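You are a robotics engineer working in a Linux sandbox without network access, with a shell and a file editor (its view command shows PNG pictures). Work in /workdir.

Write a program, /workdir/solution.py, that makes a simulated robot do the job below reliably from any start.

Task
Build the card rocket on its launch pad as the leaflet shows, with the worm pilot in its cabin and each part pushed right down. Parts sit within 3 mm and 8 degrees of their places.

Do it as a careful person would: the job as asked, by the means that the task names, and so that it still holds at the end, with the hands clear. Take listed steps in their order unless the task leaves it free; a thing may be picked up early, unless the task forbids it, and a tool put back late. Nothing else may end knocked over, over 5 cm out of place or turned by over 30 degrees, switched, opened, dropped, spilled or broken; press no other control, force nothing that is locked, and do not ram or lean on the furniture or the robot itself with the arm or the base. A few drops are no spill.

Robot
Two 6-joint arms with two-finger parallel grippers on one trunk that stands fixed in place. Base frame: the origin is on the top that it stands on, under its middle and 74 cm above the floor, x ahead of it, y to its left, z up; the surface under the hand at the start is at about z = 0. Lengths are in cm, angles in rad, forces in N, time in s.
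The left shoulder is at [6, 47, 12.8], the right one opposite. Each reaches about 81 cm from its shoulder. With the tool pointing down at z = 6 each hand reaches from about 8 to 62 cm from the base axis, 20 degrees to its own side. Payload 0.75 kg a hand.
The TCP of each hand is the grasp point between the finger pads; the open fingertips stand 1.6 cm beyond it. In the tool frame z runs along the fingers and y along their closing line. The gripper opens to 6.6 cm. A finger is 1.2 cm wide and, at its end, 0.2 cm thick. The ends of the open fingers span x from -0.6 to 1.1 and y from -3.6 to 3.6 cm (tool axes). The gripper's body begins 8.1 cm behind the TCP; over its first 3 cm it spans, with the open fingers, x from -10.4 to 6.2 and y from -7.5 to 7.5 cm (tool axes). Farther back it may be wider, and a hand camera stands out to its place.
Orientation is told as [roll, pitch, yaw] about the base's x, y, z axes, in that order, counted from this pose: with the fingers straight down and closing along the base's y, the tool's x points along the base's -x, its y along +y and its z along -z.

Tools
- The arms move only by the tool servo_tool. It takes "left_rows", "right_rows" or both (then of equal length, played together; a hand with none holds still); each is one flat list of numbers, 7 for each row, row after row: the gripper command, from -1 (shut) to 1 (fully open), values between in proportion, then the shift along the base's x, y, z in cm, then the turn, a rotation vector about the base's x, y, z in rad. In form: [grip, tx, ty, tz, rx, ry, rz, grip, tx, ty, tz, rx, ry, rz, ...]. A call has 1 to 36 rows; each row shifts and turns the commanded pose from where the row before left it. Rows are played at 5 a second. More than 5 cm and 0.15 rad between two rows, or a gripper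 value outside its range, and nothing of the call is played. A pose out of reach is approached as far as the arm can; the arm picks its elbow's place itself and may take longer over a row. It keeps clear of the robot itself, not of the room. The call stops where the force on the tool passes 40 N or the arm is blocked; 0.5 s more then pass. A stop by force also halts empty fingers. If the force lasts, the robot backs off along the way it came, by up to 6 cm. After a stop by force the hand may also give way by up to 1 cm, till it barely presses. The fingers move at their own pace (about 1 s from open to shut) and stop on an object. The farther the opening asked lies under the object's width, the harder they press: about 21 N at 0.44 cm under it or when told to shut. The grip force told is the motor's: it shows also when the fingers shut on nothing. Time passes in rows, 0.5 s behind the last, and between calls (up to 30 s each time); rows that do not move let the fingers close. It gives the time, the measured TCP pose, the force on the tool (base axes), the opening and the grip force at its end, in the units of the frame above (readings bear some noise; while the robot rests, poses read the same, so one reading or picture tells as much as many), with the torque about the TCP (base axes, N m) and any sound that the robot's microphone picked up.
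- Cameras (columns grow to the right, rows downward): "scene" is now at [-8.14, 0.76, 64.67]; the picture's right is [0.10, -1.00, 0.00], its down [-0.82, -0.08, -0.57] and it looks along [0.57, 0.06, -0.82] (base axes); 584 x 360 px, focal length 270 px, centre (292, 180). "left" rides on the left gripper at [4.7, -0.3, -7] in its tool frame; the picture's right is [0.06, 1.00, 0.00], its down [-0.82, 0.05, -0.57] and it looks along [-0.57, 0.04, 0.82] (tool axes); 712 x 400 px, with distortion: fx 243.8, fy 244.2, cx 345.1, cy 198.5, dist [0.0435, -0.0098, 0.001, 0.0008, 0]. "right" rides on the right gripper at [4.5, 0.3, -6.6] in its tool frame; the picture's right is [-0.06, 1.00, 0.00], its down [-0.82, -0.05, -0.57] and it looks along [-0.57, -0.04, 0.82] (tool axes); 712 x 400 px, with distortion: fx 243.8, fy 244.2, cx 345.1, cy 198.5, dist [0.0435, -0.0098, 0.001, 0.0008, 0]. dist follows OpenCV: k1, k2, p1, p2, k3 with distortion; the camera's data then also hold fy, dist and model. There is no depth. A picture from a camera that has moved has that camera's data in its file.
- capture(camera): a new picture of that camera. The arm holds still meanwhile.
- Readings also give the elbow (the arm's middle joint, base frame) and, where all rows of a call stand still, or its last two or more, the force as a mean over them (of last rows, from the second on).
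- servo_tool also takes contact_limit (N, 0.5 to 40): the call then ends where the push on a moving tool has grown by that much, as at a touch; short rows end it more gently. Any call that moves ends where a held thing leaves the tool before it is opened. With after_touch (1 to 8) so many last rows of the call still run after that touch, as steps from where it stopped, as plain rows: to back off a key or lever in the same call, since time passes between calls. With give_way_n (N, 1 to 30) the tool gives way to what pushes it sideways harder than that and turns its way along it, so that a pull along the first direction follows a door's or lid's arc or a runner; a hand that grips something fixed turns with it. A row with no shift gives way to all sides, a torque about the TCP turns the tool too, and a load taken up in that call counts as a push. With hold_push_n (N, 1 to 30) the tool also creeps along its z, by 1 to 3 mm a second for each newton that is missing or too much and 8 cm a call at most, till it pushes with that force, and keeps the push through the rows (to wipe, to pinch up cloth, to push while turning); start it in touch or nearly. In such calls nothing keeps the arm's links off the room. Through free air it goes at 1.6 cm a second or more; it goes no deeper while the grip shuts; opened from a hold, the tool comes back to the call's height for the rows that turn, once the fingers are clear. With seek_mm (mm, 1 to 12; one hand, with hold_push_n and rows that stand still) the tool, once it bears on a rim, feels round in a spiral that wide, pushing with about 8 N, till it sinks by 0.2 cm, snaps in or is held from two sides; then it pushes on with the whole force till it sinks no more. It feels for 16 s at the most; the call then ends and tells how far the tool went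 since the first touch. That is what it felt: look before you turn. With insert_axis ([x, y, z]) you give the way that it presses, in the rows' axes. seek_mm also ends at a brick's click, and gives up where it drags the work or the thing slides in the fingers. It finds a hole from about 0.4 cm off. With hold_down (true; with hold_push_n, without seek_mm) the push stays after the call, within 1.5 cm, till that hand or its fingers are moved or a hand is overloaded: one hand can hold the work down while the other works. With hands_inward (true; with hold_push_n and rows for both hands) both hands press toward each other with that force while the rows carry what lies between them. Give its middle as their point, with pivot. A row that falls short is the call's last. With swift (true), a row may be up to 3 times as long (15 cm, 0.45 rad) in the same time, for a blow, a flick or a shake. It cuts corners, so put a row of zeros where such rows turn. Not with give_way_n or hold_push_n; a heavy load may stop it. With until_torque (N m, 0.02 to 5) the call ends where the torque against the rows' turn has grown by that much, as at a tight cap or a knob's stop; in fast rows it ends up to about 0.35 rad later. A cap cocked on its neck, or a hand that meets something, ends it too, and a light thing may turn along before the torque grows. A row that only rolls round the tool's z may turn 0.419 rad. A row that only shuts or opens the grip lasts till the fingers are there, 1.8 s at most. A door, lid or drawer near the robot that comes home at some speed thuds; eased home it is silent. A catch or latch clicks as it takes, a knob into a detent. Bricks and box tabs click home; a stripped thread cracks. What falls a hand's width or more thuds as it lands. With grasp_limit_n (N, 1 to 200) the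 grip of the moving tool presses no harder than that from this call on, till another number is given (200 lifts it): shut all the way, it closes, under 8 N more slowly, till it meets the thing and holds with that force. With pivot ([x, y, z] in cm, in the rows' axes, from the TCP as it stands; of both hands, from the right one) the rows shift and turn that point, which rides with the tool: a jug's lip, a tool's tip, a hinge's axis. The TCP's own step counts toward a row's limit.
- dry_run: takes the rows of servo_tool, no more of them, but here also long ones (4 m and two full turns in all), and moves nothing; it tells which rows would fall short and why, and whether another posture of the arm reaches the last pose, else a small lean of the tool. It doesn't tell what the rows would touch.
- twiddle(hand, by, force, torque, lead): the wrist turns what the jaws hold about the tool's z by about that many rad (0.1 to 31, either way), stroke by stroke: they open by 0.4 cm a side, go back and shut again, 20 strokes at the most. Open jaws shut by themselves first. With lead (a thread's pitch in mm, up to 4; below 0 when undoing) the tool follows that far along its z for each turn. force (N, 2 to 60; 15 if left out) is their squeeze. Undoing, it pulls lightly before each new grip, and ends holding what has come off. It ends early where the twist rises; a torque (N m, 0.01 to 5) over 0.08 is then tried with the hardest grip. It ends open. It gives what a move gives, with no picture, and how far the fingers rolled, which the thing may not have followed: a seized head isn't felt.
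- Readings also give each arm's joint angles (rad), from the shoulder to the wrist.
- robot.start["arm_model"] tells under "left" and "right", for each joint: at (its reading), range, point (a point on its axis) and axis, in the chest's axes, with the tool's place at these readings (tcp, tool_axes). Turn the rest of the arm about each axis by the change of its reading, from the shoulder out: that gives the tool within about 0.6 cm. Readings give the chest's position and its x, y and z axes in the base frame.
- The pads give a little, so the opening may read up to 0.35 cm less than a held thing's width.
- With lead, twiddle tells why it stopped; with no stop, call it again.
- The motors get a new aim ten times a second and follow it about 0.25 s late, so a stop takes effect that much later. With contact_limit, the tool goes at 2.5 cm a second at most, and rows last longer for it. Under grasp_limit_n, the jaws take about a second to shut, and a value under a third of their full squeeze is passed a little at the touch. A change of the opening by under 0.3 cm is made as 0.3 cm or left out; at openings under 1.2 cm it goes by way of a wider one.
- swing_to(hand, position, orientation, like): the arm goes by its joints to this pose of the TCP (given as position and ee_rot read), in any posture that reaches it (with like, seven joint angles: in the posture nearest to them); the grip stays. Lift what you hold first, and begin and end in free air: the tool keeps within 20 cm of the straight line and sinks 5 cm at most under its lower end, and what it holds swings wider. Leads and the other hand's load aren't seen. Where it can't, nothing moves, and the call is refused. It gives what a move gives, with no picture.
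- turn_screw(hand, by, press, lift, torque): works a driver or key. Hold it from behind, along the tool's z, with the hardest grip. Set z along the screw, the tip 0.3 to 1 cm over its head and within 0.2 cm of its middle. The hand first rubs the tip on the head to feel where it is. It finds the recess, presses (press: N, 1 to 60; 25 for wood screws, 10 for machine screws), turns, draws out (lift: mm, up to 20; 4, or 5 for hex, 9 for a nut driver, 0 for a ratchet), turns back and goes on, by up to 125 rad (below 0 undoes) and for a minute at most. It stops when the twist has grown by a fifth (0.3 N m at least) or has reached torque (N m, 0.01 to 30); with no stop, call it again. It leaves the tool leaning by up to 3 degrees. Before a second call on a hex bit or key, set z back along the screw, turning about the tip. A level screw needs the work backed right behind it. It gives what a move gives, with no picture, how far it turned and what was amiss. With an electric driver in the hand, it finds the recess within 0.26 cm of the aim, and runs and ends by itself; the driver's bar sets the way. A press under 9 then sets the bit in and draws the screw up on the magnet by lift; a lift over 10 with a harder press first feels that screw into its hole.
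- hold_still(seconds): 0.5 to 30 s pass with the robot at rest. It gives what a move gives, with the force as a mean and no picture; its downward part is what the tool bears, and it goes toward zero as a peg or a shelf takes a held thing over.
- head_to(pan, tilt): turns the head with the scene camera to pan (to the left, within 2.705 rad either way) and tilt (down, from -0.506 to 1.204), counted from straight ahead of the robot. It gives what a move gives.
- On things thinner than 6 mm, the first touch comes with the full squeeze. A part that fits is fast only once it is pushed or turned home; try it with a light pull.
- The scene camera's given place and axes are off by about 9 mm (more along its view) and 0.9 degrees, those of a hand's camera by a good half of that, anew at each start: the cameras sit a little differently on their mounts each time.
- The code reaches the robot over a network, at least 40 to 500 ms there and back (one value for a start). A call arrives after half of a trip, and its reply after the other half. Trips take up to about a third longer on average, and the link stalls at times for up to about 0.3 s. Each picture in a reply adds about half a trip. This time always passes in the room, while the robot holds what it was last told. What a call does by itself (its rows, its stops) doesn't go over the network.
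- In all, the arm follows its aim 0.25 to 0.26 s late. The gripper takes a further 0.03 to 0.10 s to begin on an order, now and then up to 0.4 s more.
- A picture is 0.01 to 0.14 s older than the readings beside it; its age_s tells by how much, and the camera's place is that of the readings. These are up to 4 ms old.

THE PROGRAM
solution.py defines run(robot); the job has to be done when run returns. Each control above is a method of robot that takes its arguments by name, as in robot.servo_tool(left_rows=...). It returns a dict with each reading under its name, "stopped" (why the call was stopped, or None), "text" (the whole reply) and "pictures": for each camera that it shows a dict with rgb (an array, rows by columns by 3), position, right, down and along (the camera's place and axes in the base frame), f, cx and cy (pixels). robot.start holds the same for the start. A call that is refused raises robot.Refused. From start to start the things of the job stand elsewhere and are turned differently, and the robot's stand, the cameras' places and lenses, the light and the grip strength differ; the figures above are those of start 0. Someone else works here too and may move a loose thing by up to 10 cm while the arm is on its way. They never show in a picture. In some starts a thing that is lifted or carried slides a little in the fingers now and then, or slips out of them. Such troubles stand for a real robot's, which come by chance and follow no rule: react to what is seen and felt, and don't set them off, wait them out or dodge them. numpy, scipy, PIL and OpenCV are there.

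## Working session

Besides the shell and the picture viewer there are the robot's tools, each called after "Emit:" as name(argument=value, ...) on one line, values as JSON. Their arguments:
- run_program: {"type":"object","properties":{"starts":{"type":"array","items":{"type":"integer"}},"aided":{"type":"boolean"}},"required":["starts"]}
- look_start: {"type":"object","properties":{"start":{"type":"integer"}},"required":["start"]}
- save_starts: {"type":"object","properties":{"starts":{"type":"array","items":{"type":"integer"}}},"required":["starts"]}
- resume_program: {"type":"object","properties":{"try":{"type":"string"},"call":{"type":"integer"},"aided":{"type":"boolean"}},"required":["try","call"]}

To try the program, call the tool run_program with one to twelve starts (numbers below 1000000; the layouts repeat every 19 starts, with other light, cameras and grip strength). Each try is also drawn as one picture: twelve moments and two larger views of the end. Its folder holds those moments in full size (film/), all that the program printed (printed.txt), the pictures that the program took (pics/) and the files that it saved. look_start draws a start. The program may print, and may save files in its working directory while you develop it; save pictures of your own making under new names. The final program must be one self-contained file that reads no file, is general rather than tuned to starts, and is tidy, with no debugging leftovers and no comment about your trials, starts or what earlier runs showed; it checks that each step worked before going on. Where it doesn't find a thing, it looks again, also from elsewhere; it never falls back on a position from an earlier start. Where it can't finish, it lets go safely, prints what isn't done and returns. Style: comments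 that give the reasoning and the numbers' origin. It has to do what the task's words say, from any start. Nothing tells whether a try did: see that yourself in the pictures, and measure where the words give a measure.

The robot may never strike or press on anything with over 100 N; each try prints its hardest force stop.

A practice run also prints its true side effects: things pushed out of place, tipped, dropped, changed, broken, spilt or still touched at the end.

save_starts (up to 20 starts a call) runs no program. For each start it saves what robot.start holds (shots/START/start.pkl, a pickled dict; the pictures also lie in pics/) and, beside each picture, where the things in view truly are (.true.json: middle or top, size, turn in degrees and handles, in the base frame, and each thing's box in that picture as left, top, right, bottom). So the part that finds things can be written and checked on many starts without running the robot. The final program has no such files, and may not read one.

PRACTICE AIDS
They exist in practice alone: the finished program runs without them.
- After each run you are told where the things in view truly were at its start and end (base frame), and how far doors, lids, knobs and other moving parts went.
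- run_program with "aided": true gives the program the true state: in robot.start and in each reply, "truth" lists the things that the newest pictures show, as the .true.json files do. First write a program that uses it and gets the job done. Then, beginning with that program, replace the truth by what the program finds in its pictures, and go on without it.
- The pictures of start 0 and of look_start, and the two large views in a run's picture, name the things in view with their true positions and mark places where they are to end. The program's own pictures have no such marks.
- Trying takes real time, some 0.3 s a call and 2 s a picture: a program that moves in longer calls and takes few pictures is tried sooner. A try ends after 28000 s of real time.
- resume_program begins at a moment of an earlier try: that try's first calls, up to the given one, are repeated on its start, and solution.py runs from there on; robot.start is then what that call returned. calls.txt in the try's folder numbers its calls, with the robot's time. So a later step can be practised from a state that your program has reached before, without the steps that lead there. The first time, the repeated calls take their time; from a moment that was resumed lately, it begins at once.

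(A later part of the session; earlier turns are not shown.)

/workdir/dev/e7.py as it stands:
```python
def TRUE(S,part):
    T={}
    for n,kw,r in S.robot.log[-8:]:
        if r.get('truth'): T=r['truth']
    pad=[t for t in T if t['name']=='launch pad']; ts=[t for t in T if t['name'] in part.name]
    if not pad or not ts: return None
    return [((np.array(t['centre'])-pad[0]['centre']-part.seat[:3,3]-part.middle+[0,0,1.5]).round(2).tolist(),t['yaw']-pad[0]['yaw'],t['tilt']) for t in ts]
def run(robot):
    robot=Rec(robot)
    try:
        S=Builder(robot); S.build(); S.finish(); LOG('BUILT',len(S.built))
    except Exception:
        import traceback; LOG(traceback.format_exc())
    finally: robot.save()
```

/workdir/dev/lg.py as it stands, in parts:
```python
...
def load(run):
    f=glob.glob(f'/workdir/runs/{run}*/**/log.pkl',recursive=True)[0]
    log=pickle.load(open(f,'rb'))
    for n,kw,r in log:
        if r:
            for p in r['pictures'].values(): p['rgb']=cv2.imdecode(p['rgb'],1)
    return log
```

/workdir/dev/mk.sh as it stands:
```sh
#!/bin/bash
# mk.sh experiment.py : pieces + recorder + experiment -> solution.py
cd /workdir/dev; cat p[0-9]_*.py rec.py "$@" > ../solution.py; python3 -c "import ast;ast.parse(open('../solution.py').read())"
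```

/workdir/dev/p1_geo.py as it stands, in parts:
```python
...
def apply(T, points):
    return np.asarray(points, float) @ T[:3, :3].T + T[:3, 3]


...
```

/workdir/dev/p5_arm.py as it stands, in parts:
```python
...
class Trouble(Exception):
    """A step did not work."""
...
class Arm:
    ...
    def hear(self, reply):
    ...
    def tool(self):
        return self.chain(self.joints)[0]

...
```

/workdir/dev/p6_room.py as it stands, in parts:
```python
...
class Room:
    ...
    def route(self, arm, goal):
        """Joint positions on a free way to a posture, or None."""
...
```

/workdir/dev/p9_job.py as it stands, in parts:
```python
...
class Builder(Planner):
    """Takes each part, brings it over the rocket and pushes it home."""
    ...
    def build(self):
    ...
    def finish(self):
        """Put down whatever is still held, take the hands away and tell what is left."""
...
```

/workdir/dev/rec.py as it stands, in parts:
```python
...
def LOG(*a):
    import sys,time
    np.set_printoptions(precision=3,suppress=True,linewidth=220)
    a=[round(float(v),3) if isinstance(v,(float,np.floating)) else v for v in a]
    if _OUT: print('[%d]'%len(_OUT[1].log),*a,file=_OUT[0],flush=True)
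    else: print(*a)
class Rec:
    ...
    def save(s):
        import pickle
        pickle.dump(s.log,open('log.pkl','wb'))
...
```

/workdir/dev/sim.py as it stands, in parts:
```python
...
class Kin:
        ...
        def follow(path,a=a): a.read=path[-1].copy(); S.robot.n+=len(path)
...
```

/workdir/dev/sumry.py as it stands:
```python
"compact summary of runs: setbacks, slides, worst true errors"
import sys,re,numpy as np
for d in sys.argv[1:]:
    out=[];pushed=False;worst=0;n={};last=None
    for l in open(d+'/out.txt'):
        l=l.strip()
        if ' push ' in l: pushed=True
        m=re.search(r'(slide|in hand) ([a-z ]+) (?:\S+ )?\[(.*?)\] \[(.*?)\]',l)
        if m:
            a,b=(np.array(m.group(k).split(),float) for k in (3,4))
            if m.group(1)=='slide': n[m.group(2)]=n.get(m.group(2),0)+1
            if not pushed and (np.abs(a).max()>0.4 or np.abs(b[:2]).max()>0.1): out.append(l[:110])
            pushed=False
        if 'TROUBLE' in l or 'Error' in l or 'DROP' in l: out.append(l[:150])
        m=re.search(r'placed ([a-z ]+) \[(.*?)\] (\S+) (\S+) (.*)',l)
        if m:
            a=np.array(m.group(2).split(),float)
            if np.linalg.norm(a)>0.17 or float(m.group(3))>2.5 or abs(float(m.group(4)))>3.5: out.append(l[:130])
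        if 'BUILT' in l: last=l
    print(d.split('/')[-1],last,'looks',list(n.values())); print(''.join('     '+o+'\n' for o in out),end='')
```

Emit:
run_program(starts=[1005,1006,1002,1009,27,32,29,23], aided=true)

```text
start 1005: the program ran to its end; ended at 707 s after 487 calls; force stops 0; side effects: none; picture: runs/026_start1005/film.png
truly, at the start (base frame, cm): launch pad middle [34.9, 3.4, 2.4], turned 117.0 degrees; fin card middle [20.5, 9.0, 3.6], turned -92.0 degrees; fin card middle [19.9, -7.0, 3.6], turned -92.0 degrees; slit tube middle [32.3, 26.2, 4.0], turned -55.0 degrees; cabin deck middle [18.9, -19.1, 2.7], turned 128.0 degrees; worm pilot middle [30.8, -13.1, 3.4], turned 159.0 degrees; cabin tube middle [40.5, 18.8, 4.1], turned 29.0 degrees; nose cone middle [28.3, -24.3, 3.7], turned -84.0 degrees; rocket project board middle [41.2, 0.3, 1.2], turned -92.0 degrees; rocket leaflet middle [57.1, -0.3, 14.2], turned -92.0 degrees
truly, at the end (base frame, cm): launch pad middle [34.9, 3.5, 2.4], turned 117.0 degrees; fin card middle [35.0, 3.4, 5.4], turned -63.0 degrees; fin card middle [35.0, 3.4, 5.4], turned -153.0 degrees; slit tube middle [35.0, 3.4, 8.4], turned -153.0 degrees; cabin deck middle [35.0, 3.4, 12.3], turned 125.0 degrees; cabin tube middle [35.0, 3.4, 16.2], turned 26.0 degrees; nose cone middle [35.0, 3.4, 21.5], turned 115.0 degrees; blue tape gun middle [26.3, 67.7, 2.9], turned 5.0 degrees; rocket project board middle [41.2, 0.3, 1.2], turned -92.0 degrees
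The rocket is built.

start 1006: the program ran to its end; ended at 636 s after 438 calls; force stops 0; side effects: none; picture: runs/026_start1006/film.png
truly, at the start (base frame, cm): launch pad middle [33.7, -2.5, 2.4], turned -90.0 degrees; fin card middle [20.2, 5.5, 3.6], turned -90.0 degrees; fin card middle [20.2, -10.5, 3.6], turned -90.0 degrees; slit tube middle [33.0, 25.1, 3.6], turned 13.0 degrees; cabin deck middle [30.6, -26.7, 2.3], turned 173.0 degrees; worm pilot middle [25.7, -19.5, 3.4], turned -90.0 degrees; cabin tube middle [27.5, 13.5, 4.1], turned 54.0 degrees; nose cone middle [21.5, -32.4, 2.0], turned -119.0 degrees; rocket project board middle [41.2, -2.5, 1.2], turned -90.0 degrees; rocket leaflet middle [57.1, -2.5, 14.2], turned -90.0 degrees
truly, at the end (base frame, cm): launch pad middle [33.7, -2.5, 2.4], turned -90.0 degrees; fin card middle [33.7, -2.6, 5.4], turned -90.0 degrees; slit tube middle [33.7, -2.6, 8.4], turned 0.0 degrees; cabin deck middle [33.7, -2.7, 12.3], turned -68.0 degrees; worm pilot middle [33.7, -2.7, 15.5], turned -90.0 degrees; cabin tube middle [33.7, -2.7, 16.2], turned 90.0 degrees; nose cone middle [33.7, -2.7, 21.5], turned -72.0 degrees; rocket project board middle [41.2, -2.5, 1.2], turned -90.0 degrees; blue tape gun middle [26.4, 67.7, 2.9], turned 5.0 degrees; rocket leaflet middle [57.1, -2.5, 14.2], turned -90.0 degrees
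The rocket is built.

start 1002: the program ran to its end; ended at 631 s after 459 calls; force stops 0; side effects: none; picture: runs/026_start1002/film.png
truly, at the start (base frame, cm): launch pad middle [28.4, 0.0, 2.4], turned -87.0 degrees; fin card middle [14.5, 7.4, 3.6], turned -87.0 degrees; fin card middle [15.3, -8.6, 3.6], turned -87.0 degrees; slit tube middle [18.1, 18.7, 4.5], turned -171.0 degrees; cabin deck middle [36.7, -19.1, 2.7], turned 91.0 degrees; worm pilot middle [18.4, -20.9, 3.4], turned 41.0 degrees; cabin tube middle [31.2, 20.2, 4.1], turned -176.0 degrees; nose cone middle [3.7, -16.6, 2.0], turned 31.0 degrees; rocket project board middle [35.9, 0.4, 1.2], turned -87.0 degrees; rocket leaflet middle [51.7, 1.1, 14.2], turned -87.0 degrees
truly, at the end (base frame, cm): launch pad middle [28.4, 0.2, 2.4], turned -87.0 degrees; fin card middle [28.4, 0.2, 5.4], turned -87.0 degrees; fin card middle [28.4, 0.2, 5.4], turned -177.0 degrees; slit tube middle [28.4, 0.2, 8.4], turned -177.0 degrees; cabin deck middle [28.4, 0.2, 12.3], turned 120.0 degrees; worm pilot middle [28.4, 0.1, 15.5], turned -88.0 degrees; cabin tube middle [28.4, 0.2, 16.2], turned -178.0 degrees; nose cone middle [28.5, 0.2, 21.5], turned 84.0 degrees; rocket project board middle [35.9, 0.4, 1.2], turned -87.0 degrees; blue tape gun middle [21.3, 67.7, 2.9], turned 5.0 degrees; rocket leaflet middle [51.7, 1.1, 14.2], turned -87.0 degrees
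The rocket is built.

start 1009: the program ran to its end; ended at 856 s after 532 calls; force stops 0; side effects: none; picture: runs/026_start1009/film.png
truly, at the start (base frame, cm): launch pad middle [38.7, -2.5, 2.4], turned -90.0 degrees; fin card middle [25.2, 5.5, 3.6], turned -90.0 degrees; fin card middle [25.2, -10.5, 3.6], turned -90.0 degrees; slit tube middle [32.5, 25.0, 3.6], turned 55.0 degrees; cabin deck middle [25.6, -26.6, 2.3], turned -163.0 degrees; worm pilot middle [32.4, -21.0, 3.4], turned 100.0 degrees; cabin tube middle [41.9, 14.9, 4.1], turned -101.0 degrees; nose cone middle [38.6, -23.8, 4.2], turned 101.0 degrees; rocket project board middle [46.2, -2.5, 1.2], turned -90.0 degrees; rocket leaflet middle [62.1, -2.5, 14.2], turned -90.0 degrees
truly, at the end (base frame, cm): launch pad middle [38.6, -2.5, 2.4], turned -90.0 degrees; fin card middle [38.7, -2.5, 5.4], turned -90.0 degrees; slit tube middle [38.7, -2.5, 8.4], turned 0.0 degrees; cabin deck middle [38.8, -2.5, 12.3], turned -44.0 degrees; worm pilot middle [38.8, -2.4, 15.5], turned -90.0 degrees; cabin tube middle [38.8, -2.5, 16.2], turned -93.0 degrees; nose cone middle [38.8, -2.5, 21.5], turned 102.0 degrees; blue tape gun middle [31.3, 67.7, 2.9], turned 5.0 degrees; rocket project board middle [46.2, -2.5, 1.2], turned -90.0 degrees
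The rocket is built.

start 27: the program ran to its end; ended at 663 s after 484 calls; force stops 0; side effects: none; picture: runs/026_start27/film.png
truly, at the start (base frame, cm): launch pad middle [26.0, -1.2, 2.4], turned -92.0 degrees; fin card middle [12.8, 7.3, 3.6], turned -92.0 degrees; fin card middle [12.3, -8.7, 3.6], turned -92.0 degrees; slit tube middle [31.8, 13.6, 4.5], turned 74.0 degrees; cabin deck middle [34.0, -19.8, 2.7], turned 102.0 degrees; worm pilot middle [16.7, -26.4, 1.1], turned -11.0 degrees; cabin tube middle [26.5, 24.0, 3.7], turned 51.0 degrees; nose cone middle [17.2, -16.6, 4.2], turned -153.0 degrees; rocket leaflet middle [49.4, -2.0, 14.2], turned -92.0 degrees; rocket project board middle [33.5, -1.4, 1.2], turned -92.0 degrees
truly, at the end (base frame, cm): launch pad middle [26.0, -1.1, 2.4], turned -92.0 degrees; fin card middle [26.0, -1.1, 5.4], turned -92.0 degrees; fin card middle [26.0, -1.1, 5.4], turned 178.0 degrees; slit tube middle [26.0, -1.1, 8.4], turned 88.0 degrees; cabin deck middle [26.0, -1.1, 12.3], turned 132.0 degrees; worm pilot middle [26.0, -1.1, 15.5], turned -92.0 degrees; cabin tube middle [26.0, -1.0, 16.2], turned -2.0 degrees; nose cone middle [25.9, -1.0, 21.5], turned 176.0 degrees; rocket project board middle [33.5, -1.4, 1.2], turned -92.0 degrees; rocket leaflet middle [49.4, -2.0, 14.2], turned -92.0 degrees; blue tape gun middle [21.4, 67.7, 2.9], turned 5.0 degrees
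The rocket is built.

start 32: the program ran to its end; ended at 630 s after 477 calls; force stops 0; side effects: none; picture: runs/026_start32/film.png
truly, at the start (base frame, cm): launch pad middle [31.0, -7.3, 2.4], turned -93.0 degrees; fin card middle [17.9, 1.4, 3.6], turned -93.0 degrees; fin card middle [17.1, -14.6, 3.6], turned -93.0 degrees; slit tube middle [22.5, 12.2, 4.5], turned 99.0 degrees; cabin deck middle [39.6, -26.3, 2.7], turned -3.0 degrees; worm pilot middle [25.3, -32.6, 1.1], turned 164.0 degrees; cabin tube middle [39.3, 17.7, 3.6], turned -18.0 degrees; nose cone middle [29.6, -24.2, 4.2], turned -93.0 degrees; rocket project board middle [38.5, -7.7, 1.2], turned -93.0 degrees; rocket leaflet middle [54.3, -8.5, 14.2], turned -93.0 degrees
truly, at the end (base frame, cm): launch pad middle [31.0, -7.3, 2.4], turned -93.0 degrees; fin card middle [31.0, -7.3, 5.4], turned -93.0 degrees; fin card middle [31.0, -7.3, 5.4], turned 177.0 degrees; slit tube middle [31.0, -7.3, 8.4], turned 87.0 degrees; cabin deck middle [31.0, -7.4, 12.3], turned 27.0 degrees; worm pilot middle [31.0, -7.4, 15.5], turned -92.0 degrees; cabin tube middle [31.0, -7.4, 16.2], turned -93.0 degrees; nose cone middle [31.0, -7.5, 21.5], turned -93.0 degrees; rocket project board middle [38.5, -7.7, 1.2], turned -93.0 degrees; blue tape gun middle [26.4, 62.7, 2.9], turned 5.0 degrees; rocket leaflet middle [54.3, -8.5, 14.2], turned -93.0 degrees
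The rocket is built.

start 29: the program ran to its end; ended at 627 s after 470 calls; force stops 0; side effects: none; picture: runs/026_start29/film.png
truly, at the start (base frame, cm): launch pad middle [28.7, -2.5, 2.4], turned -90.0 degrees; fin card middle [15.2, 5.5, 3.6], turned -90.0 degrees; fin card middle [15.2, -10.5, 3.6], turned -90.0 degrees; slit tube middle [27.9, 18.5, 4.5], turned 114.0 degrees; cabin deck middle [37.3, -21.9, 2.7], turned 165.0 degrees; worm pilot middle [19.6, -26.7, 2.5], turned 102.0 degrees; cabin tube middle [19.4, 16.7, 4.1], turned -58.0 degrees; nose cone middle [2.7, -16.5, 2.0], turned 72.0 degrees; rocket leaflet middle [52.1, -2.5, 14.2], turned -90.0 degrees; rocket project board middle [36.2, -2.5, 1.2], turned -90.0 degrees
truly, at the end (base frame, cm): launch pad middle [28.7, -2.4, 2.4], turned -90.0 degrees; fin card middle [28.7, -2.4, 5.4], turned -91.0 degrees; fin card middle [28.7, -2.4, 5.4], turned 179.0 degrees; slit tube middle [28.7, -2.5, 8.4], turned 89.0 degrees; cabin deck middle [28.7, -2.5, 12.3], turned 161.0 degrees; worm pilot middle [28.7, -2.5, 15.5], turned -93.0 degrees; cabin tube middle [28.7, -2.5, 16.2], turned -93.0 degrees; nose cone middle [28.8, -2.5, 21.5], turned 22.0 degrees; rocket project board middle [36.2, -2.5, 1.2], turned -90.0 degrees; rocket leaflet middle [52.1, -2.5, 14.2], turned -90.0 degrees; blue tape gun middle [21.4, 67.7, 2.9], turned 5.0 degrees
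Setback: the cabin deck is no longer where it was.
The rocket is built.

start 23: the program ran to its end; ended at 624 s after 454 calls; force stops 0; side effects: none; picture: runs/026_start23/film.png
truly, at the start (base frame, cm): launch pad middle [34.1, -7.6, 2.4], turned -91.0 degrees; fin card middle [20.8, 0.7, 3.6], turned -91.0 degrees; fin card middle [20.5, -15.3, 3.6], turned -91.0 degrees; slit tube middle [9.5, 7.5, 2.4], turned -2.0 degrees; cabin deck middle [37.9, -26.0, 2.7], turned 176.0 degrees; worm pilot middle [22.9, -28.7, 3.4], turned 7.0 degrees; cabin tube middle [35.5, 10.1, 4.1], turned 126.0 degrees; nose cone middle [24.6, -23.1, 4.2], turned 5.0 degrees; rocket project board middle [41.6, -7.8, 1.2], turned -91.0 degrees; rocket leaflet middle [57.5, -8.2, 14.2], turned -91.0 degrees
truly, at the end (base frame, cm): launch pad middle [34.2, -7.6, 2.4], turned -91.0 degrees; fin card middle [34.1, -7.6, 5.4], turned -91.0 degrees; slit tube middle [34.1, -7.6, 8.4], turned 179.0 degrees; cabin deck middle [34.1, -7.6, 12.3], turned -153.0 degrees; worm pilot middle [34.1, -7.6, 15.5], turned -91.0 degrees; cabin tube middle [34.1, -7.6, 16.2], turned 89.0 degrees; nose cone middle [34.0, -7.6, 21.5], turned -28.0 degrees; rocket project board middle [41.6, -7.8, 1.2], turned -91.0 degrees; blue tape gun middle [26.3, 62.7, 2.9], turned 5.0 degrees; rocket leaflet middle [57.5, -8.2, 14.2], turned -91.0 degrees
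Setback: the slit tube is no longer where it was.
The rocket is built.
```

```bash
cd /workdir; python3 dev/sumry.py runs/026_* | cut -c1-260; grep -h "aside" runs/026_*/out.txt | cut -c1-200
```

```text
026_start1002 [460] BUILT 7 looks [3, 3, 3, 3, 3, 3, 3]
     [362] placed cabin tube [ 0.026 -0.017  0.21 ] 0.47 -0.603 [([0.0, 0.0, 0.2], -91.0, 0)]
     [405] in hand nose cone 0.934 [ 0.298 -0.     0.456] [-0.002  0.12   0.006] 4.62
026_start1005 [488] BUILT 7 looks [2, 3, 3, 3, 3, 3, 3]
026_start1006 [439] BUILT 7 looks [3, 3, 3, 3, 3, 3, 3]
026_start1009 [533] BUILT 7 looks [3, 6, 3, 3, 4, 3, 3]
     [57] slide red fin card [0.104 0.007 0.523] [ 0.002  0.013 -0.003]
     [313] in hand worm pilot 0.797 [0.028 0.013 0.503] [-0.019 -0.005 -0.056] 2.01
026_start23 [455] BUILT 7 looks [3, 3, 3, 3, 3, 4, 3]
     [185] TROUBLE the slit tube is no longer where it was
026_start27 [485] BUILT 7 looks [3, 3, 3, 3, 3, 3, 2]
026_start29 [471] BUILT 7 looks [3, 3, 3, 3, 3, 3, 3]
     [217] TROUBLE the cabin deck is no longer where it was
     [246] in hand cabin deck 0.692 [ 0.171 -0.003  0.557] [ 0.012 -0.014 -0.002] 5.05
     [357] in hand cabin tube 0.785 [-0.261  0.022  0.542] [0.01  0.021 0.001] 4.55
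     [363] slide cabin tube [ 0.159  0.057 -0.434] [-0.004 -0.026 -0.017]
026_start32 [478] BUILT 7 looks [4, 3, 3, 3, 3, 4, 3]
[390] aside nose cone right 1.593 put [ 0.387  0.671 -0.633] [-0.316 -0.548 -0.774] at [ 33.683 -18.325   1.473] [0.155 0.268 0.951]
[372] aside nose cone right 0.623 put [ 0.  0. -1.] [-0. -1. -0.] at [  9.388 -10.244   0.   ] [-0. -0.  1.]
[369] aside nose cone right 1.83 put [ 0.231  0.679 -0.697] [0.117 0.692 0.712] at [ 26.079 -21.712   1.475] [0.    0.309 0.951]
[299] aside worm pilot right 0.218 put [-0.  0. -1.] [-1. -0.  0.] at [ 25.309 -20.374   0.9  ] [ 0. -0.  1.]
[154] aside slit tube left 1.208 put [-0.064  0.112 -0.992] [-0.496  0.859  0.129] at [12.478  7.987  2.4  ] [-0.5    0.866  0.   ]
[270] aside worm pilot right 1.698 put [ 0.035  0.061 -0.997] [-0.499 -0.864 -0.071] at [ 31.179 -16.963   2.014] [-0.5   -0.866  0.   ]
[301] aside worm pilot right 1.234 put [ 0.322  0.558 -0.765] [0.382 0.662 0.644] at [  1.946 -18.318   0.   ] [0. 0. 1.]
[401] aside nose cone right 1.541 put [ 0.671  0.387 -0.633] [-0.548 -0.316 -0.774] at [ 32.192 -20.811   1.475] [0.268 0.155 0.951]
[291] aside worm pilot right 1.486 put [-0.421  0.729 -0.54 ] [ 0.27  -0.468 -0.841] at [ 16.217 -24.454   0.9  ] [-0.  0.  1.]
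```

View /workdir/runs/026_start1006/film.png

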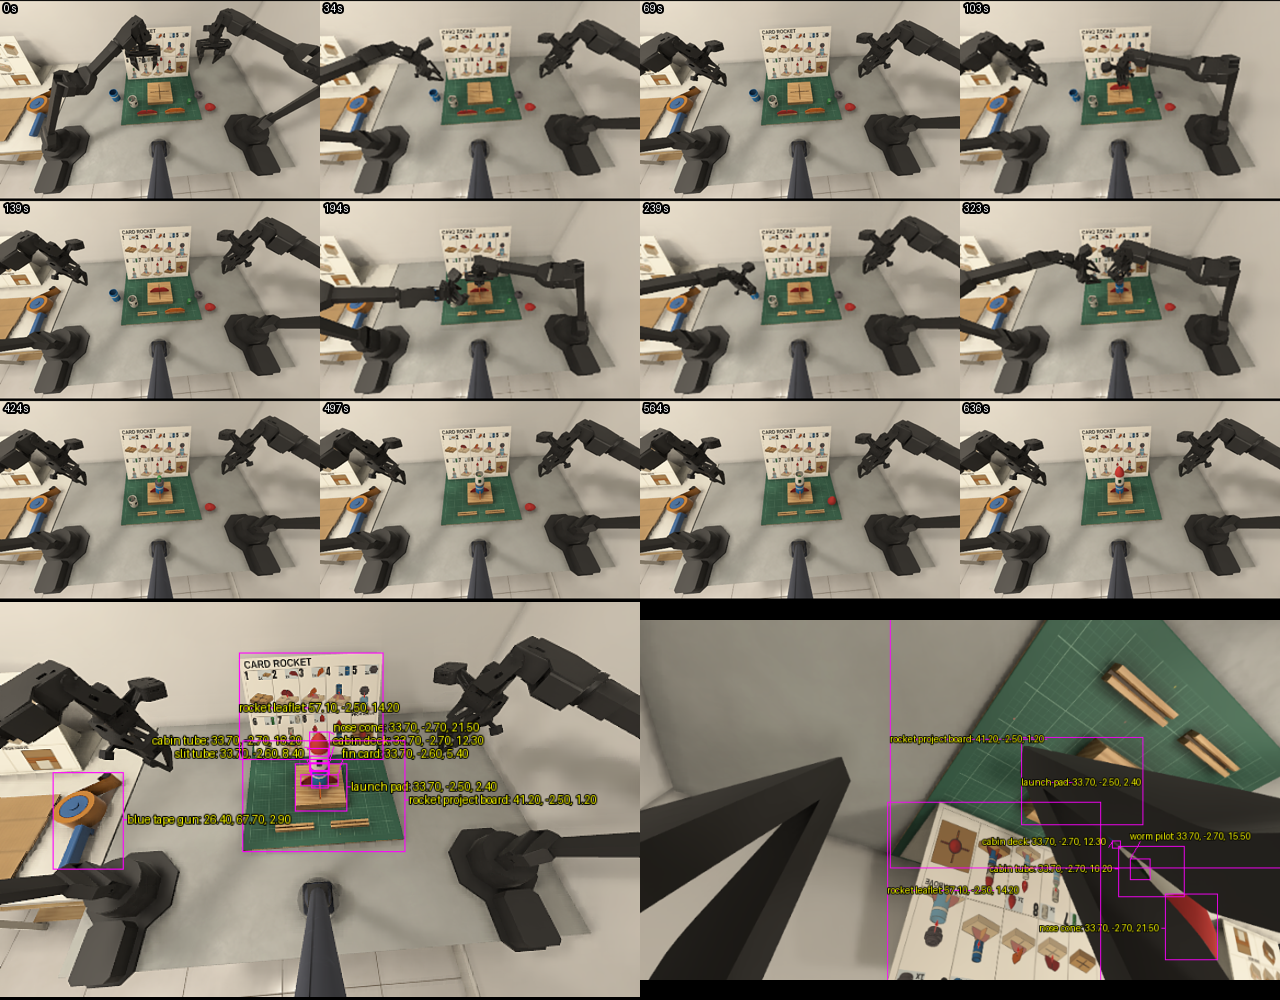

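```bash
cd /workdir/dev; cat > e9.py <<'EOF'
MODE='A'
class Dropper(Builder):
    done=set()
    def drop(s,arm):
        p=arm.load[0]; s.done.add(p.name); LOG('INJECT drop',p.name,apply(arm.tool@arm.load[1],p.middle))
        g=arm.grip
        for grip in (np.clip(2*(p.width+.5)/6.6-1,-1,1),-1):
            r=s.robot.servo_tool(**{arm.side+'_rows':[float(grip),0,0,0,0,0,0]*4}); arm.hear(r)
        r=s.robot.capture(camera='scene'); LOG('   truth',[(t['centre'],t['yaw'],t['tilt']) for t in r['truth'] if t['name'] in p.name])
    def check_load(s,arm):
        p=arm.load[0]
        if p.name not in s.done and not p.round and MODE=='A': s.drop(arm)
        Builder.check_load(s,arm)
    def advance(s):
        if len(s.built)>=2: raise SystemExit
        Builder.advance(s)
EOF
sed -n '1,/^def run/p' e7.py | head -n -1 > /tmp/true.py; cat /tmp/true.py >> e9.py; cat >> e9.py <<'EOF'
def run(robot):
    robot=Rec(robot)
    try:
        S=Dropper(robot); S.build(); S.finish(); LOG('BUILT',len(S.built))
    except SystemExit: LOG('BUILT',len(S.built))
    except Exception:
        import traceback; LOG(traceback.format_exc())
    finally: robot.save()
EOF
./mk.sh e9.py
```

```text
(no output)
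```

Emit:
run_program(starts=[0,1,2,3,5,7], aided=true)

```text
start 0: the program ran to its end; ended at 324 s after 196 calls; force stops 0; side effects: none; picture: runs/027_start0/film.png
truly, at the start (base frame, cm): launch pad middle [33.6, -0.2, 2.4], turned -89.0 degrees; fin card middle [20.0, 7.6, 3.6], turned -89.0 degrees; fin card middle [20.3, -8.4, 3.6], turned -89.0 degrees; slit tube middle [28.9, 25.3, 4.0], turned 72.0 degrees; cabin deck middle [43.2, -14.8, 2.7], turned -12.0 degrees; worm pilot middle [23.5, -16.3, 3.4], turned -116.0 degrees; cabin tube middle [37.4, 16.4, 4.1], turned 19.0 degrees; nose cone middle [32.4, -21.4, 4.2], turned -157.0 degrees; rocket project board middle [41.1, -0.1, 1.2], turned -89.0 degrees; rocket leaflet middle [57.0, 0.2, 14.2], turned -89.0 degrees
truly, at the end (base frame, cm): launch pad middle [33.6, -0.1, 2.4], turned -89.0 degrees; fin card middle [33.6, -0.1, 5.4], turned -89.0 degrees; fin card middle [33.6, -0.1, 5.4], turned 1.0 degrees; slit tube middle [28.9, 25.3, 4.0], turned 72.0 degrees; cabin deck middle [43.2, -14.8, 2.7], turned -12.0 degrees; worm pilot middle [23.5, -16.3, 3.4], turned -116.0 degrees; cabin tube middle [37.4, 16.4, 4.1], turned 19.0 degrees; nose cone middle [32.4, -21.4, 4.2], turned -157.0 degrees; rocket project board middle [41.1, -0.1, 1.2], turned -89.0 degrees; rocket leaflet middle [57.0, 0.2, 14.2], turned -89.0 degrees
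Setback: the red fin card has slipped out of the fingers.
Setback: the orange fin card has slipped out of the fingers.

start 1: the program ran to its end; ended at 329 s after 204 calls; force stops 0; side effects: none; picture: runs/027_start1/film.png
truly, at the start (base frame, cm): launch pad middle [31.9, -4.8, 2.4], turned 143.0 degrees; fin card middle [15.9, 0.9, 3.6], turned -80.0 degrees; fin card middle [18.7, -14.9, 3.6], turned -80.0 degrees; slit tube middle [22.5, 15.1, 4.5], turned 71.0 degrees; cabin deck middle [41.9, -19.4, 2.7], turned -80.0 degrees; worm pilot middle [24.8, -25.0, 3.4], turned 7.0 degrees; cabin tube middle [32.0, 16.7, 4.1], turned 160.0 degrees; nose cone middle [15.7, -23.0, 4.2], turned -3.0 degrees; rocket leaflet middle [53.6, -0.5, 14.2], turned -80.0 degrees; rocket project board middle [38.0, -3.3, 1.2], turned -80.0 degrees
truly, at the end (base frame, cm): launch pad middle [31.9, -4.7, 2.4], turned 143.0 degrees; fin card middle [31.9, -4.7, 5.4], turned -37.0 degrees; fin card middle [31.9, -4.8, 5.4], turned -127.0 degrees; slit tube middle [22.5, 15.1, 4.5], turned 71.0 degrees; cabin deck middle [41.9, -19.4, 2.7], turned -80.0 degrees; worm pilot middle [24.8, -25.0, 3.4], turned 7.0 degrees; cabin tube middle [32.0, 16.7, 4.1], turned 160.0 degrees; nose cone middle [15.7, -23.0, 4.2], turned -3.0 degrees; rocket project board middle [38.0, -3.3, 1.2], turned -80.0 degrees; rocket leaflet middle [53.6, -0.5, 14.2], turned -80.0 degrees
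Setback: the red fin card has slipped out of the fingers.
Setback: the orange fin card has slipped out of the fingers.

start 2: the program ran to its end; ended at 302 s after 192 calls; force stops 0; side effects: none; picture: runs/027_start2/film.png
truly, at the start (base frame, cm): launch pad middle [38.7, -2.5, 2.4], turned -90.0 degrees; fin card middle [25.2, 5.5, 3.6], turned -90.0 degrees; fin card middle [25.2, -10.5, 3.6], turned -90.0 degrees; slit tube middle [32.5, 25.0, 3.6], turned 55.0 degrees; cabin deck middle [25.6, -26.6, 2.3], turned -163.0 degrees; worm pilot middle [32.4, -21.0, 3.4], turned 100.0 degrees; cabin tube middle [41.9, 14.9, 4.1], turned -101.0 degrees; nose cone middle [38.6, -23.8, 4.2], turned 101.0 degrees; rocket project board middle [46.2, -2.5, 1.2], turned -90.0 degrees; rocket leaflet middle [62.1, -2.5, 14.2], turned -90.0 degrees
truly, at the end (base frame, cm): launch pad middle [38.9, -2.7, 2.4], turned -90.0 degrees; fin card middle [38.9, -2.7, 5.4], turned -90.0 degrees; fin card middle [38.9, -2.8, 5.4], turned 0.0 degrees; slit tube middle [32.5, 25.0, 3.6], turned 55.0 degrees; cabin deck middle [25.6, -26.6, 2.3], turned -163.0 degrees; worm pilot middle [32.4, -21.0, 3.4], turned 100.0 degrees; cabin tube middle [41.9, 14.9, 4.1], turned -101.0 degrees; nose cone middle [38.6, -23.8, 4.2], turned 101.0 degrees; rocket project board middle [46.2, -2.5, 1.2], turned -90.0 degrees; rocket leaflet middle [62.1, -2.5, 14.2], turned -90.0 degrees
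Setback: the red fin card has slipped out of the fingers.
Setback: the orange fin card has slipped out of the fingers.

start 3: the program ran to its end; ended at 235 s after 173 calls; force stops 0; side effects: none; picture: runs/027_start3/film.png
truly, at the start (base frame, cm): launch pad middle [29.8, -9.0, 2.4], turned -93.0 degrees; fin card middle [16.7, -0.4, 3.6], turned -93.0 degrees; fin card middle [16.0, -16.4, 3.6], turned -93.0 degrees; slit tube middle [33.9, 20.6, 2.4], turned 176.0 degrees; cabin deck middle [32.8, -29.4, 2.7], turned -179.0 degrees; worm pilot middle [18.9, -28.2, 3.4], turned -41.0 degrees; cabin tube middle [34.9, 5.9, 4.1], turned -115.0 degrees; nose cone middle [25.4, -31.3, 4.2], turned 33.0 degrees; rocket project board middle [37.3, -9.3, 1.2], turned -93.0 degrees; rocket leaflet middle [53.2, -10.0, 14.2], turned -93.0 degrees
truly, at the end (base frame, cm): launch pad middle [29.8, -9.0, 2.4], turned -93.0 degrees; fin card middle [29.8, -8.9, 5.4], turned -93.0 degrees; fin card middle [29.8, -9.0, 5.4], turned 178.0 degrees; cabin deck middle [32.8, -29.4, 2.7], turned -179.0 degrees; worm pilot middle [18.9, -28.2, 3.4], turned -41.0 degrees; cabin tube middle [34.9, 5.9, 4.1], turned -115.0 degrees; nose cone middle [25.4, -31.3, 4.2], turned 33.0 degrees; rocket project board middle [37.3, -9.3, 1.2], turned -93.0 degrees; rocket leaflet middle [53.2, -10.0, 14.2], turned -93.0 degrees
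Setback: the red fin card has slipped out of the fingers.
Setback: the orange fin card has slipped out of the fingers.

start 5: the program ran to its end; ended at 267 s after 207 calls; force stops 0; side effects: none; picture: runs/027_start5/film.png
truly, at the start (base frame, cm): launch pad middle [37.5, -2.3, 2.4], turned 160.0 degrees; fin card middle [24.2, 9.4, 3.6], turned -96.0 degrees; fin card middle [22.6, -6.5, 3.6], turned -96.0 degrees; slit tube middle [46.0, 21.9, 4.5], turned 55.0 degrees; cabin deck middle [21.5, -17.3, 2.7], turned -79.0 degrees; worm pilot middle [32.6, -16.5, 3.4], turned -76.0 degrees; cabin tube middle [24.5, 21.4, 4.1], turned -114.0 degrees; nose cone middle [42.3, -20.7, 4.2], turned 144.0 degrees; rocket project board middle [44.3, -0.6, 1.2], turned -96.0 degrees; rocket leaflet middle [60.1, -2.1, 14.2], turned -96.0 degrees
truly, at the end (base frame, cm): launch pad middle [37.5, -2.3, 2.4], turned 160.0 degrees; fin card middle [37.5, -2.3, 5.4], turned 160.0 degrees; fin card middle [37.5, -2.3, 5.4], turned -110.0 degrees; slit tube middle [46.0, 21.9, 4.5], turned 55.0 degrees; cabin deck middle [21.5, -17.3, 2.7], turned -79.0 degrees; worm pilot middle [32.6, -16.5, 3.4], turned -76.0 degrees; cabin tube middle [24.5, 21.4, 4.1], turned -114.0 degrees; nose cone middle [42.3, -20.7, 4.2], turned 144.0 degrees; rocket project board middle [44.3, -0.6, 1.2], turned -96.0 degrees; rocket leaflet middle [60.1, -2.1, 14.2], turned -96.0 degrees
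Setback: the red fin card has slipped out of the fingers.
Setback: the orange fin card has slipped out of the fingers.

start 7: the program ran to its end; ended at 279 s after 195 calls; force stops 0; side effects: none; picture: runs/027_start7/film.png
truly, at the start (base frame, cm): launch pad middle [28.7, -7.5, 2.4], turned -90.0 degrees; fin card middle [15.2, 0.5, 3.6], turned -90.0 degrees; fin card middle [15.2, -15.5, 3.6], turned -90.0 degrees; slit tube middle [39.1, 18.7, 3.6], turned 3.0 degrees; cabin deck middle [30.3, -32.3, 2.2], turned 78.0 degrees; worm pilot middle [17.5, -25.9, 3.4], turned 116.0 degrees; cabin tube middle [15.9, 14.7, 4.1], turned -176.0 degrees; nose cone middle [28.2, -24.5, 4.2], turned -90.0 degrees; blue tape gun middle [21.4, 62.7, 2.9], turned 5.0 degrees; rocket leaflet middle [52.1, -7.5, 14.2], turned -90.0 degrees; rocket project board middle [36.2, -7.5, 1.2], turned -90.0 degrees
truly, at the end (base frame, cm): launch pad middle [28.7, -7.6, 2.4], turned -90.0 degrees; fin card middle [28.8, -7.6, 5.4], turned -90.0 degrees; fin card middle [28.8, -7.6, 5.4], turned -180.0 degrees; slit tube middle [39.1, 18.7, 3.6], turned 3.0 degrees; cabin deck middle [30.3, -32.3, 2.2], turned 78.0 degrees; worm pilot middle [17.5, -25.9, 3.4], turned 116.0 degrees; cabin tube middle [15.9, 14.7, 4.1], turned -176.0 degrees; nose cone middle [28.2, -24.5, 4.2], turned -90.0 degrees; rocket project board middle [36.2, -7.5, 1.2], turned -90.0 degrees; rocket leaflet middle [52.1, -7.5, 14.2], turned -90.0 degrees
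Setback: the red fin card has slipped out of the fingers.
Setback: the orange fin card has slipped out of the fingers.
```

```bash
cd /workdir; python3 dev/sumry.py runs/027_* | grep -v TROUBLE| cut -c1-200; grep -h -A1 "INJECT" runs/027_*/out.txt | grep -v '^--'| cut -c1-160; grep -h "\] push" runs/027_start2/out.txt | cut -c1-120 | tail -32
```

```text
027_start0 [197] BUILT 2 looks [3, 3]
027_start1 [205] BUILT 2 looks [3, 3]
     [92] slide red fin card [ 0.016 -0.006  0.571] [ 0.     0.006 -0.   ]
027_start2 [193] BUILT 2 looks [2, 3]
027_start3 [174] BUILT 2 looks [2, 3]
     [78] slide red fin card [0.253 0.003 0.728] [-0.018  0.011 -0.003]
027_start5 [208] BUILT 2 looks [3, 3]
027_start7 [196] BUILT 2 looks [3, 3]
[53] INJECT drop red fin card [19.849  7.39   6.937]
[56]    truth [([20.0, 6.7, 3.6], -89.0, 1), ([20.3, -8.4, 3.6], -89.0, 0)]
[126] INJECT drop orange fin card [20.13  -8.124  6.985]
[129]    truth [([33.7, -0.2, 5.4], -89.0, 0), ([20.3, -7.8, 3.6], -89.0, 0)]
[57] INJECT drop red fin card [16.027  0.805  6.649]
[60]    truth [([15.9, 0.8, 3.6], -80.0, 0), ([18.7, -14.9, 3.6], -80.0, 0)]
[140] INJECT drop orange fin card [ 19.016 -15.033   6.859]
[143]    truth [([31.8, -4.7, 5.4], -37.0, 0), ([18.8, -14.8, 3.6], -80.0, 0)]
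[58] INJECT drop red fin card [25.206  5.378  6.39 ]
[61]    truth [([25.1, 5.6, 3.6], -90.0, 0), ([25.2, -10.5, 3.6], -90.0, 0)]
[120] INJECT drop orange fin card [ 25.385 -10.404   6.562]
[123]    truth [([38.8, -2.8, 5.4], -90.0, 1), ([25.2, -10.6, 3.6], -90.0, 1)]
[51] INJECT drop red fin card [16.034 -0.006  6.593]
[54]    truth [([16.6, -0.1, 3.6], -93.0, 1), ([16.0, -16.4, 3.6], -93.0, 0)]
[109] INJECT drop orange fin card [ 15.217 -16.189   6.843]
[112]    truth [([29.8, -8.9, 5.4], -93.0, 1), ([15.9, -16.2, 3.6], -93.0, 0)]
[56] INJECT drop red fin card [24.187  9.416  6.538]
[59]    truth [([24.2, 9.2, 3.6], -96.0, 1), ([22.6, -6.5, 3.6], -96.0, 0)]
[134] INJECT drop orange fin card [23.023 -5.97   6.691]
[137]    truth [([37.5, -2.3, 5.4], 160.0, 0), ([22.7, -6.4, 3.6], -96.0, 1)]
[53] INJECT drop red fin card [15.258  0.505  6.578]
[56]    truth [([15.2, 0.6, 3.6], -90.0, 1), ([15.2, -15.5, 3.6], -90.0, 0)]
[129] INJECT drop orange fin card [ 15.217 -15.602   6.867]
[132]    truth [([28.8, -7.6, 5.4], -90.0, 0), ([15.2, -15.1, 3.6], -90.0, 1)]
[92] push 1 [-0.014  0.033 -0.679] [0.005 0.002 0.001] [ 3.9 -4.8 10.5]
[93] push 9 [-0.159  0.045 -0.328] [ 0.002  0.002 -0.002] [ 7.9 -9.9 10. ]
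[94] push 2 [-0.159  0.065 -0.329] [ 0.007  0.007 -0.003] [ 7.2 -9.8 10.7]
[95] push 9 [-0.11   0.168  0.093] [0.006 0.004 0.   ] [  7.9 -10.3   8.1]
[96] push 3 [-0.103  0.18   0.098] [0.011 0.007 0.   ] [  8.8 -13.2  10.3]
[160] push 0 [ 0.007  0.024 -5.157] [ 0.003 -0.002 -0.   ] [  5.6 -14.    2.7]
[161] push 0 [ 0.071 -0.069 -4.589] [-0.001 -0.006  0.   ] [  6.3 -14.    2.6]
[162] push 0 [ 0.046 -0.034 -4.611] [ 0.001 -0.004 -0.001] [ 2.6 -8.4  0.7]
[163] push 0 [-0.024  0.115 -4.646] [ 0.008 -0.002  0.   ] [  4.2 -12.    2.8]
[164] push 0 [-0.016 -0.067 -4.053] [ 0.003 -0.005  0.   ] [  5.7 -14.3   2.3]
[165] push 0 [-0.028  0.038 -3.973] [ 0.008 -0.003 -0.   ] [  4.7 -12.2   1.7]
[166] push 0 [-0.049 -0.014 -3.584] [ 0.007 -0.003 -0.001] [  5.4 -12.4   1.2]
[167] push 0 [ 0.014 -0.16  -3.067] [ 0.003 -0.006 -0.004] [  6.7 -13.2   1.4]
[168] push 0 [-0.038 -0.081 -3.086] [ 0.007 -0.003 -0.003] [  4.6 -10.9   2.9]
[169] push 0 [-0.069  0.006 -3.082] [ 0.011 -0.001 -0.005] [ 2.3 -5.9  1.1]
[170] push 0 [-0.094  0.095 -2.994] [ 0.016  0.001 -0.005] [ 5.8 -9.1  2.1]
[171] push 0 [ 0.012  0.1   -2.883] [ 0.013  0.004 -0.003] [ 1.5 -1.7 -0.9]
[172] push 0 [ 0.151 -0.136 -2.841] [ 0.002 -0.001 -0.005] [-4.5 10.8 -2.9]
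[173] push 0 [ 0.105 -0.065 -2.956] [ 0.004  0.001 -0.005] [-5.5 11.2 -2. ]
[174] push 0 [ 0.062 -0.041 -2.652] [ 0.002 -0.001 -0.004] [-6.2 12.  -0.9]
[175] push 0 [-0.035  0.133 -2.433] [ 0.006  0.001 -0.002] [-3.7  6.3  0.2]
[176] push 0 [-0.085  0.175 -2.175] [0.008 0.002 0.   ] [ 0.5 -4.1  2.2]
[177] push 0 [ 0.036 -0.036 -1.431] [ 0.001 -0.001 -0.   ] [ 2.7 -6.   3.4]
[178] push 0 [ 0.015 -0.021 -1.18 ] [ 0.003 -0.001  0.001] [ 2.4 -5.1  2.8]
[179] push 0 [ 0.008 -0.055 -0.92 ] [ 0.003 -0.001  0.001] [ 2.7 -5.6  2.4]
[180] push 0 [-0.007 -0.003 -0.721] [0.006 0.    0.001] [ 2.9 -7.6  4.1]
[181] push 0 [-0.021 -0.024 -0.525] [0.007 0.001 0.001] [ 2.4 -4.2  2.7]
[182] push 0 [-0.037 -0.005 -0.395] [0.009 0.002 0.   ] [ 1.3 -4.1  2.5]
[183] push 0 [-0.033 -0.044 -0.104] [ 0.01   0.002 -0.002] [ 1.7 -4.8  2.9]
[184] push 0 [-0.075  0.012 -0.081] [ 0.013  0.004 -0.003] [ 0.9 -2.9  3.4]
[185] push 0 [-0.059  0.041  0.016] [ 0.011  0.005 -0.001] [-3.5  7.5  3.9]
[186] push 1 [-0.066  0.059  0.012] [ 0.011  0.006 -0.   ] [-4.6 11.1  5.2]
```

```bash
cd /workdir/dev
cat > e10.py <<'EOF'
class Dropper(Builder):
    def __init__(s,robot):
        Builder.__init__(s,robot); g=np.random.default_rng(int(abs(np.asarray(robot.start['pictures']['scene']['rgb'],int).sum())))
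        ks=g.choice([2,3,4,5,6],2,replace=False); s.todo={s.parts[k].name:st for k,st in zip(ks,g.permutation(['carry','hover']))}; LOG('INJECT plan',s.todo)
    def drop(s,arm,stage):
        p=arm.load[0]
        if s.todo.get(p.name)!=stage: return
        del s.todo[p.name]; LOG('INJECT drop',stage,p.name,apply(arm.tool@arm.load[1],p.middle))
        for grip in (np.clip(2*(p.width+.5)/6.6-1,-1,1),-1,-1):
            r=s.robot.servo_tool(**{arm.side+'_rows':[float(grip),0,0,0,0,0,0]*4}); arm.hear(r)
        r=s.robot.capture(camera='scene'); LOG('INJECT truth',[(t['centre'],t['yaw'],t['tilt']) for t in r['truth'] if t['name'] in p.name])
        arm.lag=np.zeros(6); raise Trouble('the held thing left the tool')
    def go(s,arm,joints):
        if arm.load and s.todo.get(arm.load[0].name)=='carry':
            path=s.route(arm,joints); arm.follow(path[:max(len(path)//2,1)]); s.drop(arm,'carry')
        Builder.go(s,arm,joints)
    def take_aim(s,arm):
        s.drop(arm,'hover'); return Builder.take_aim(s,arm)
EOF
cat /tmp/true.py >> e10.py; sed -n '/^def run/,$p' e9.py >> e10.py; ./mk.sh e10.py
```

```text
(no output)
```

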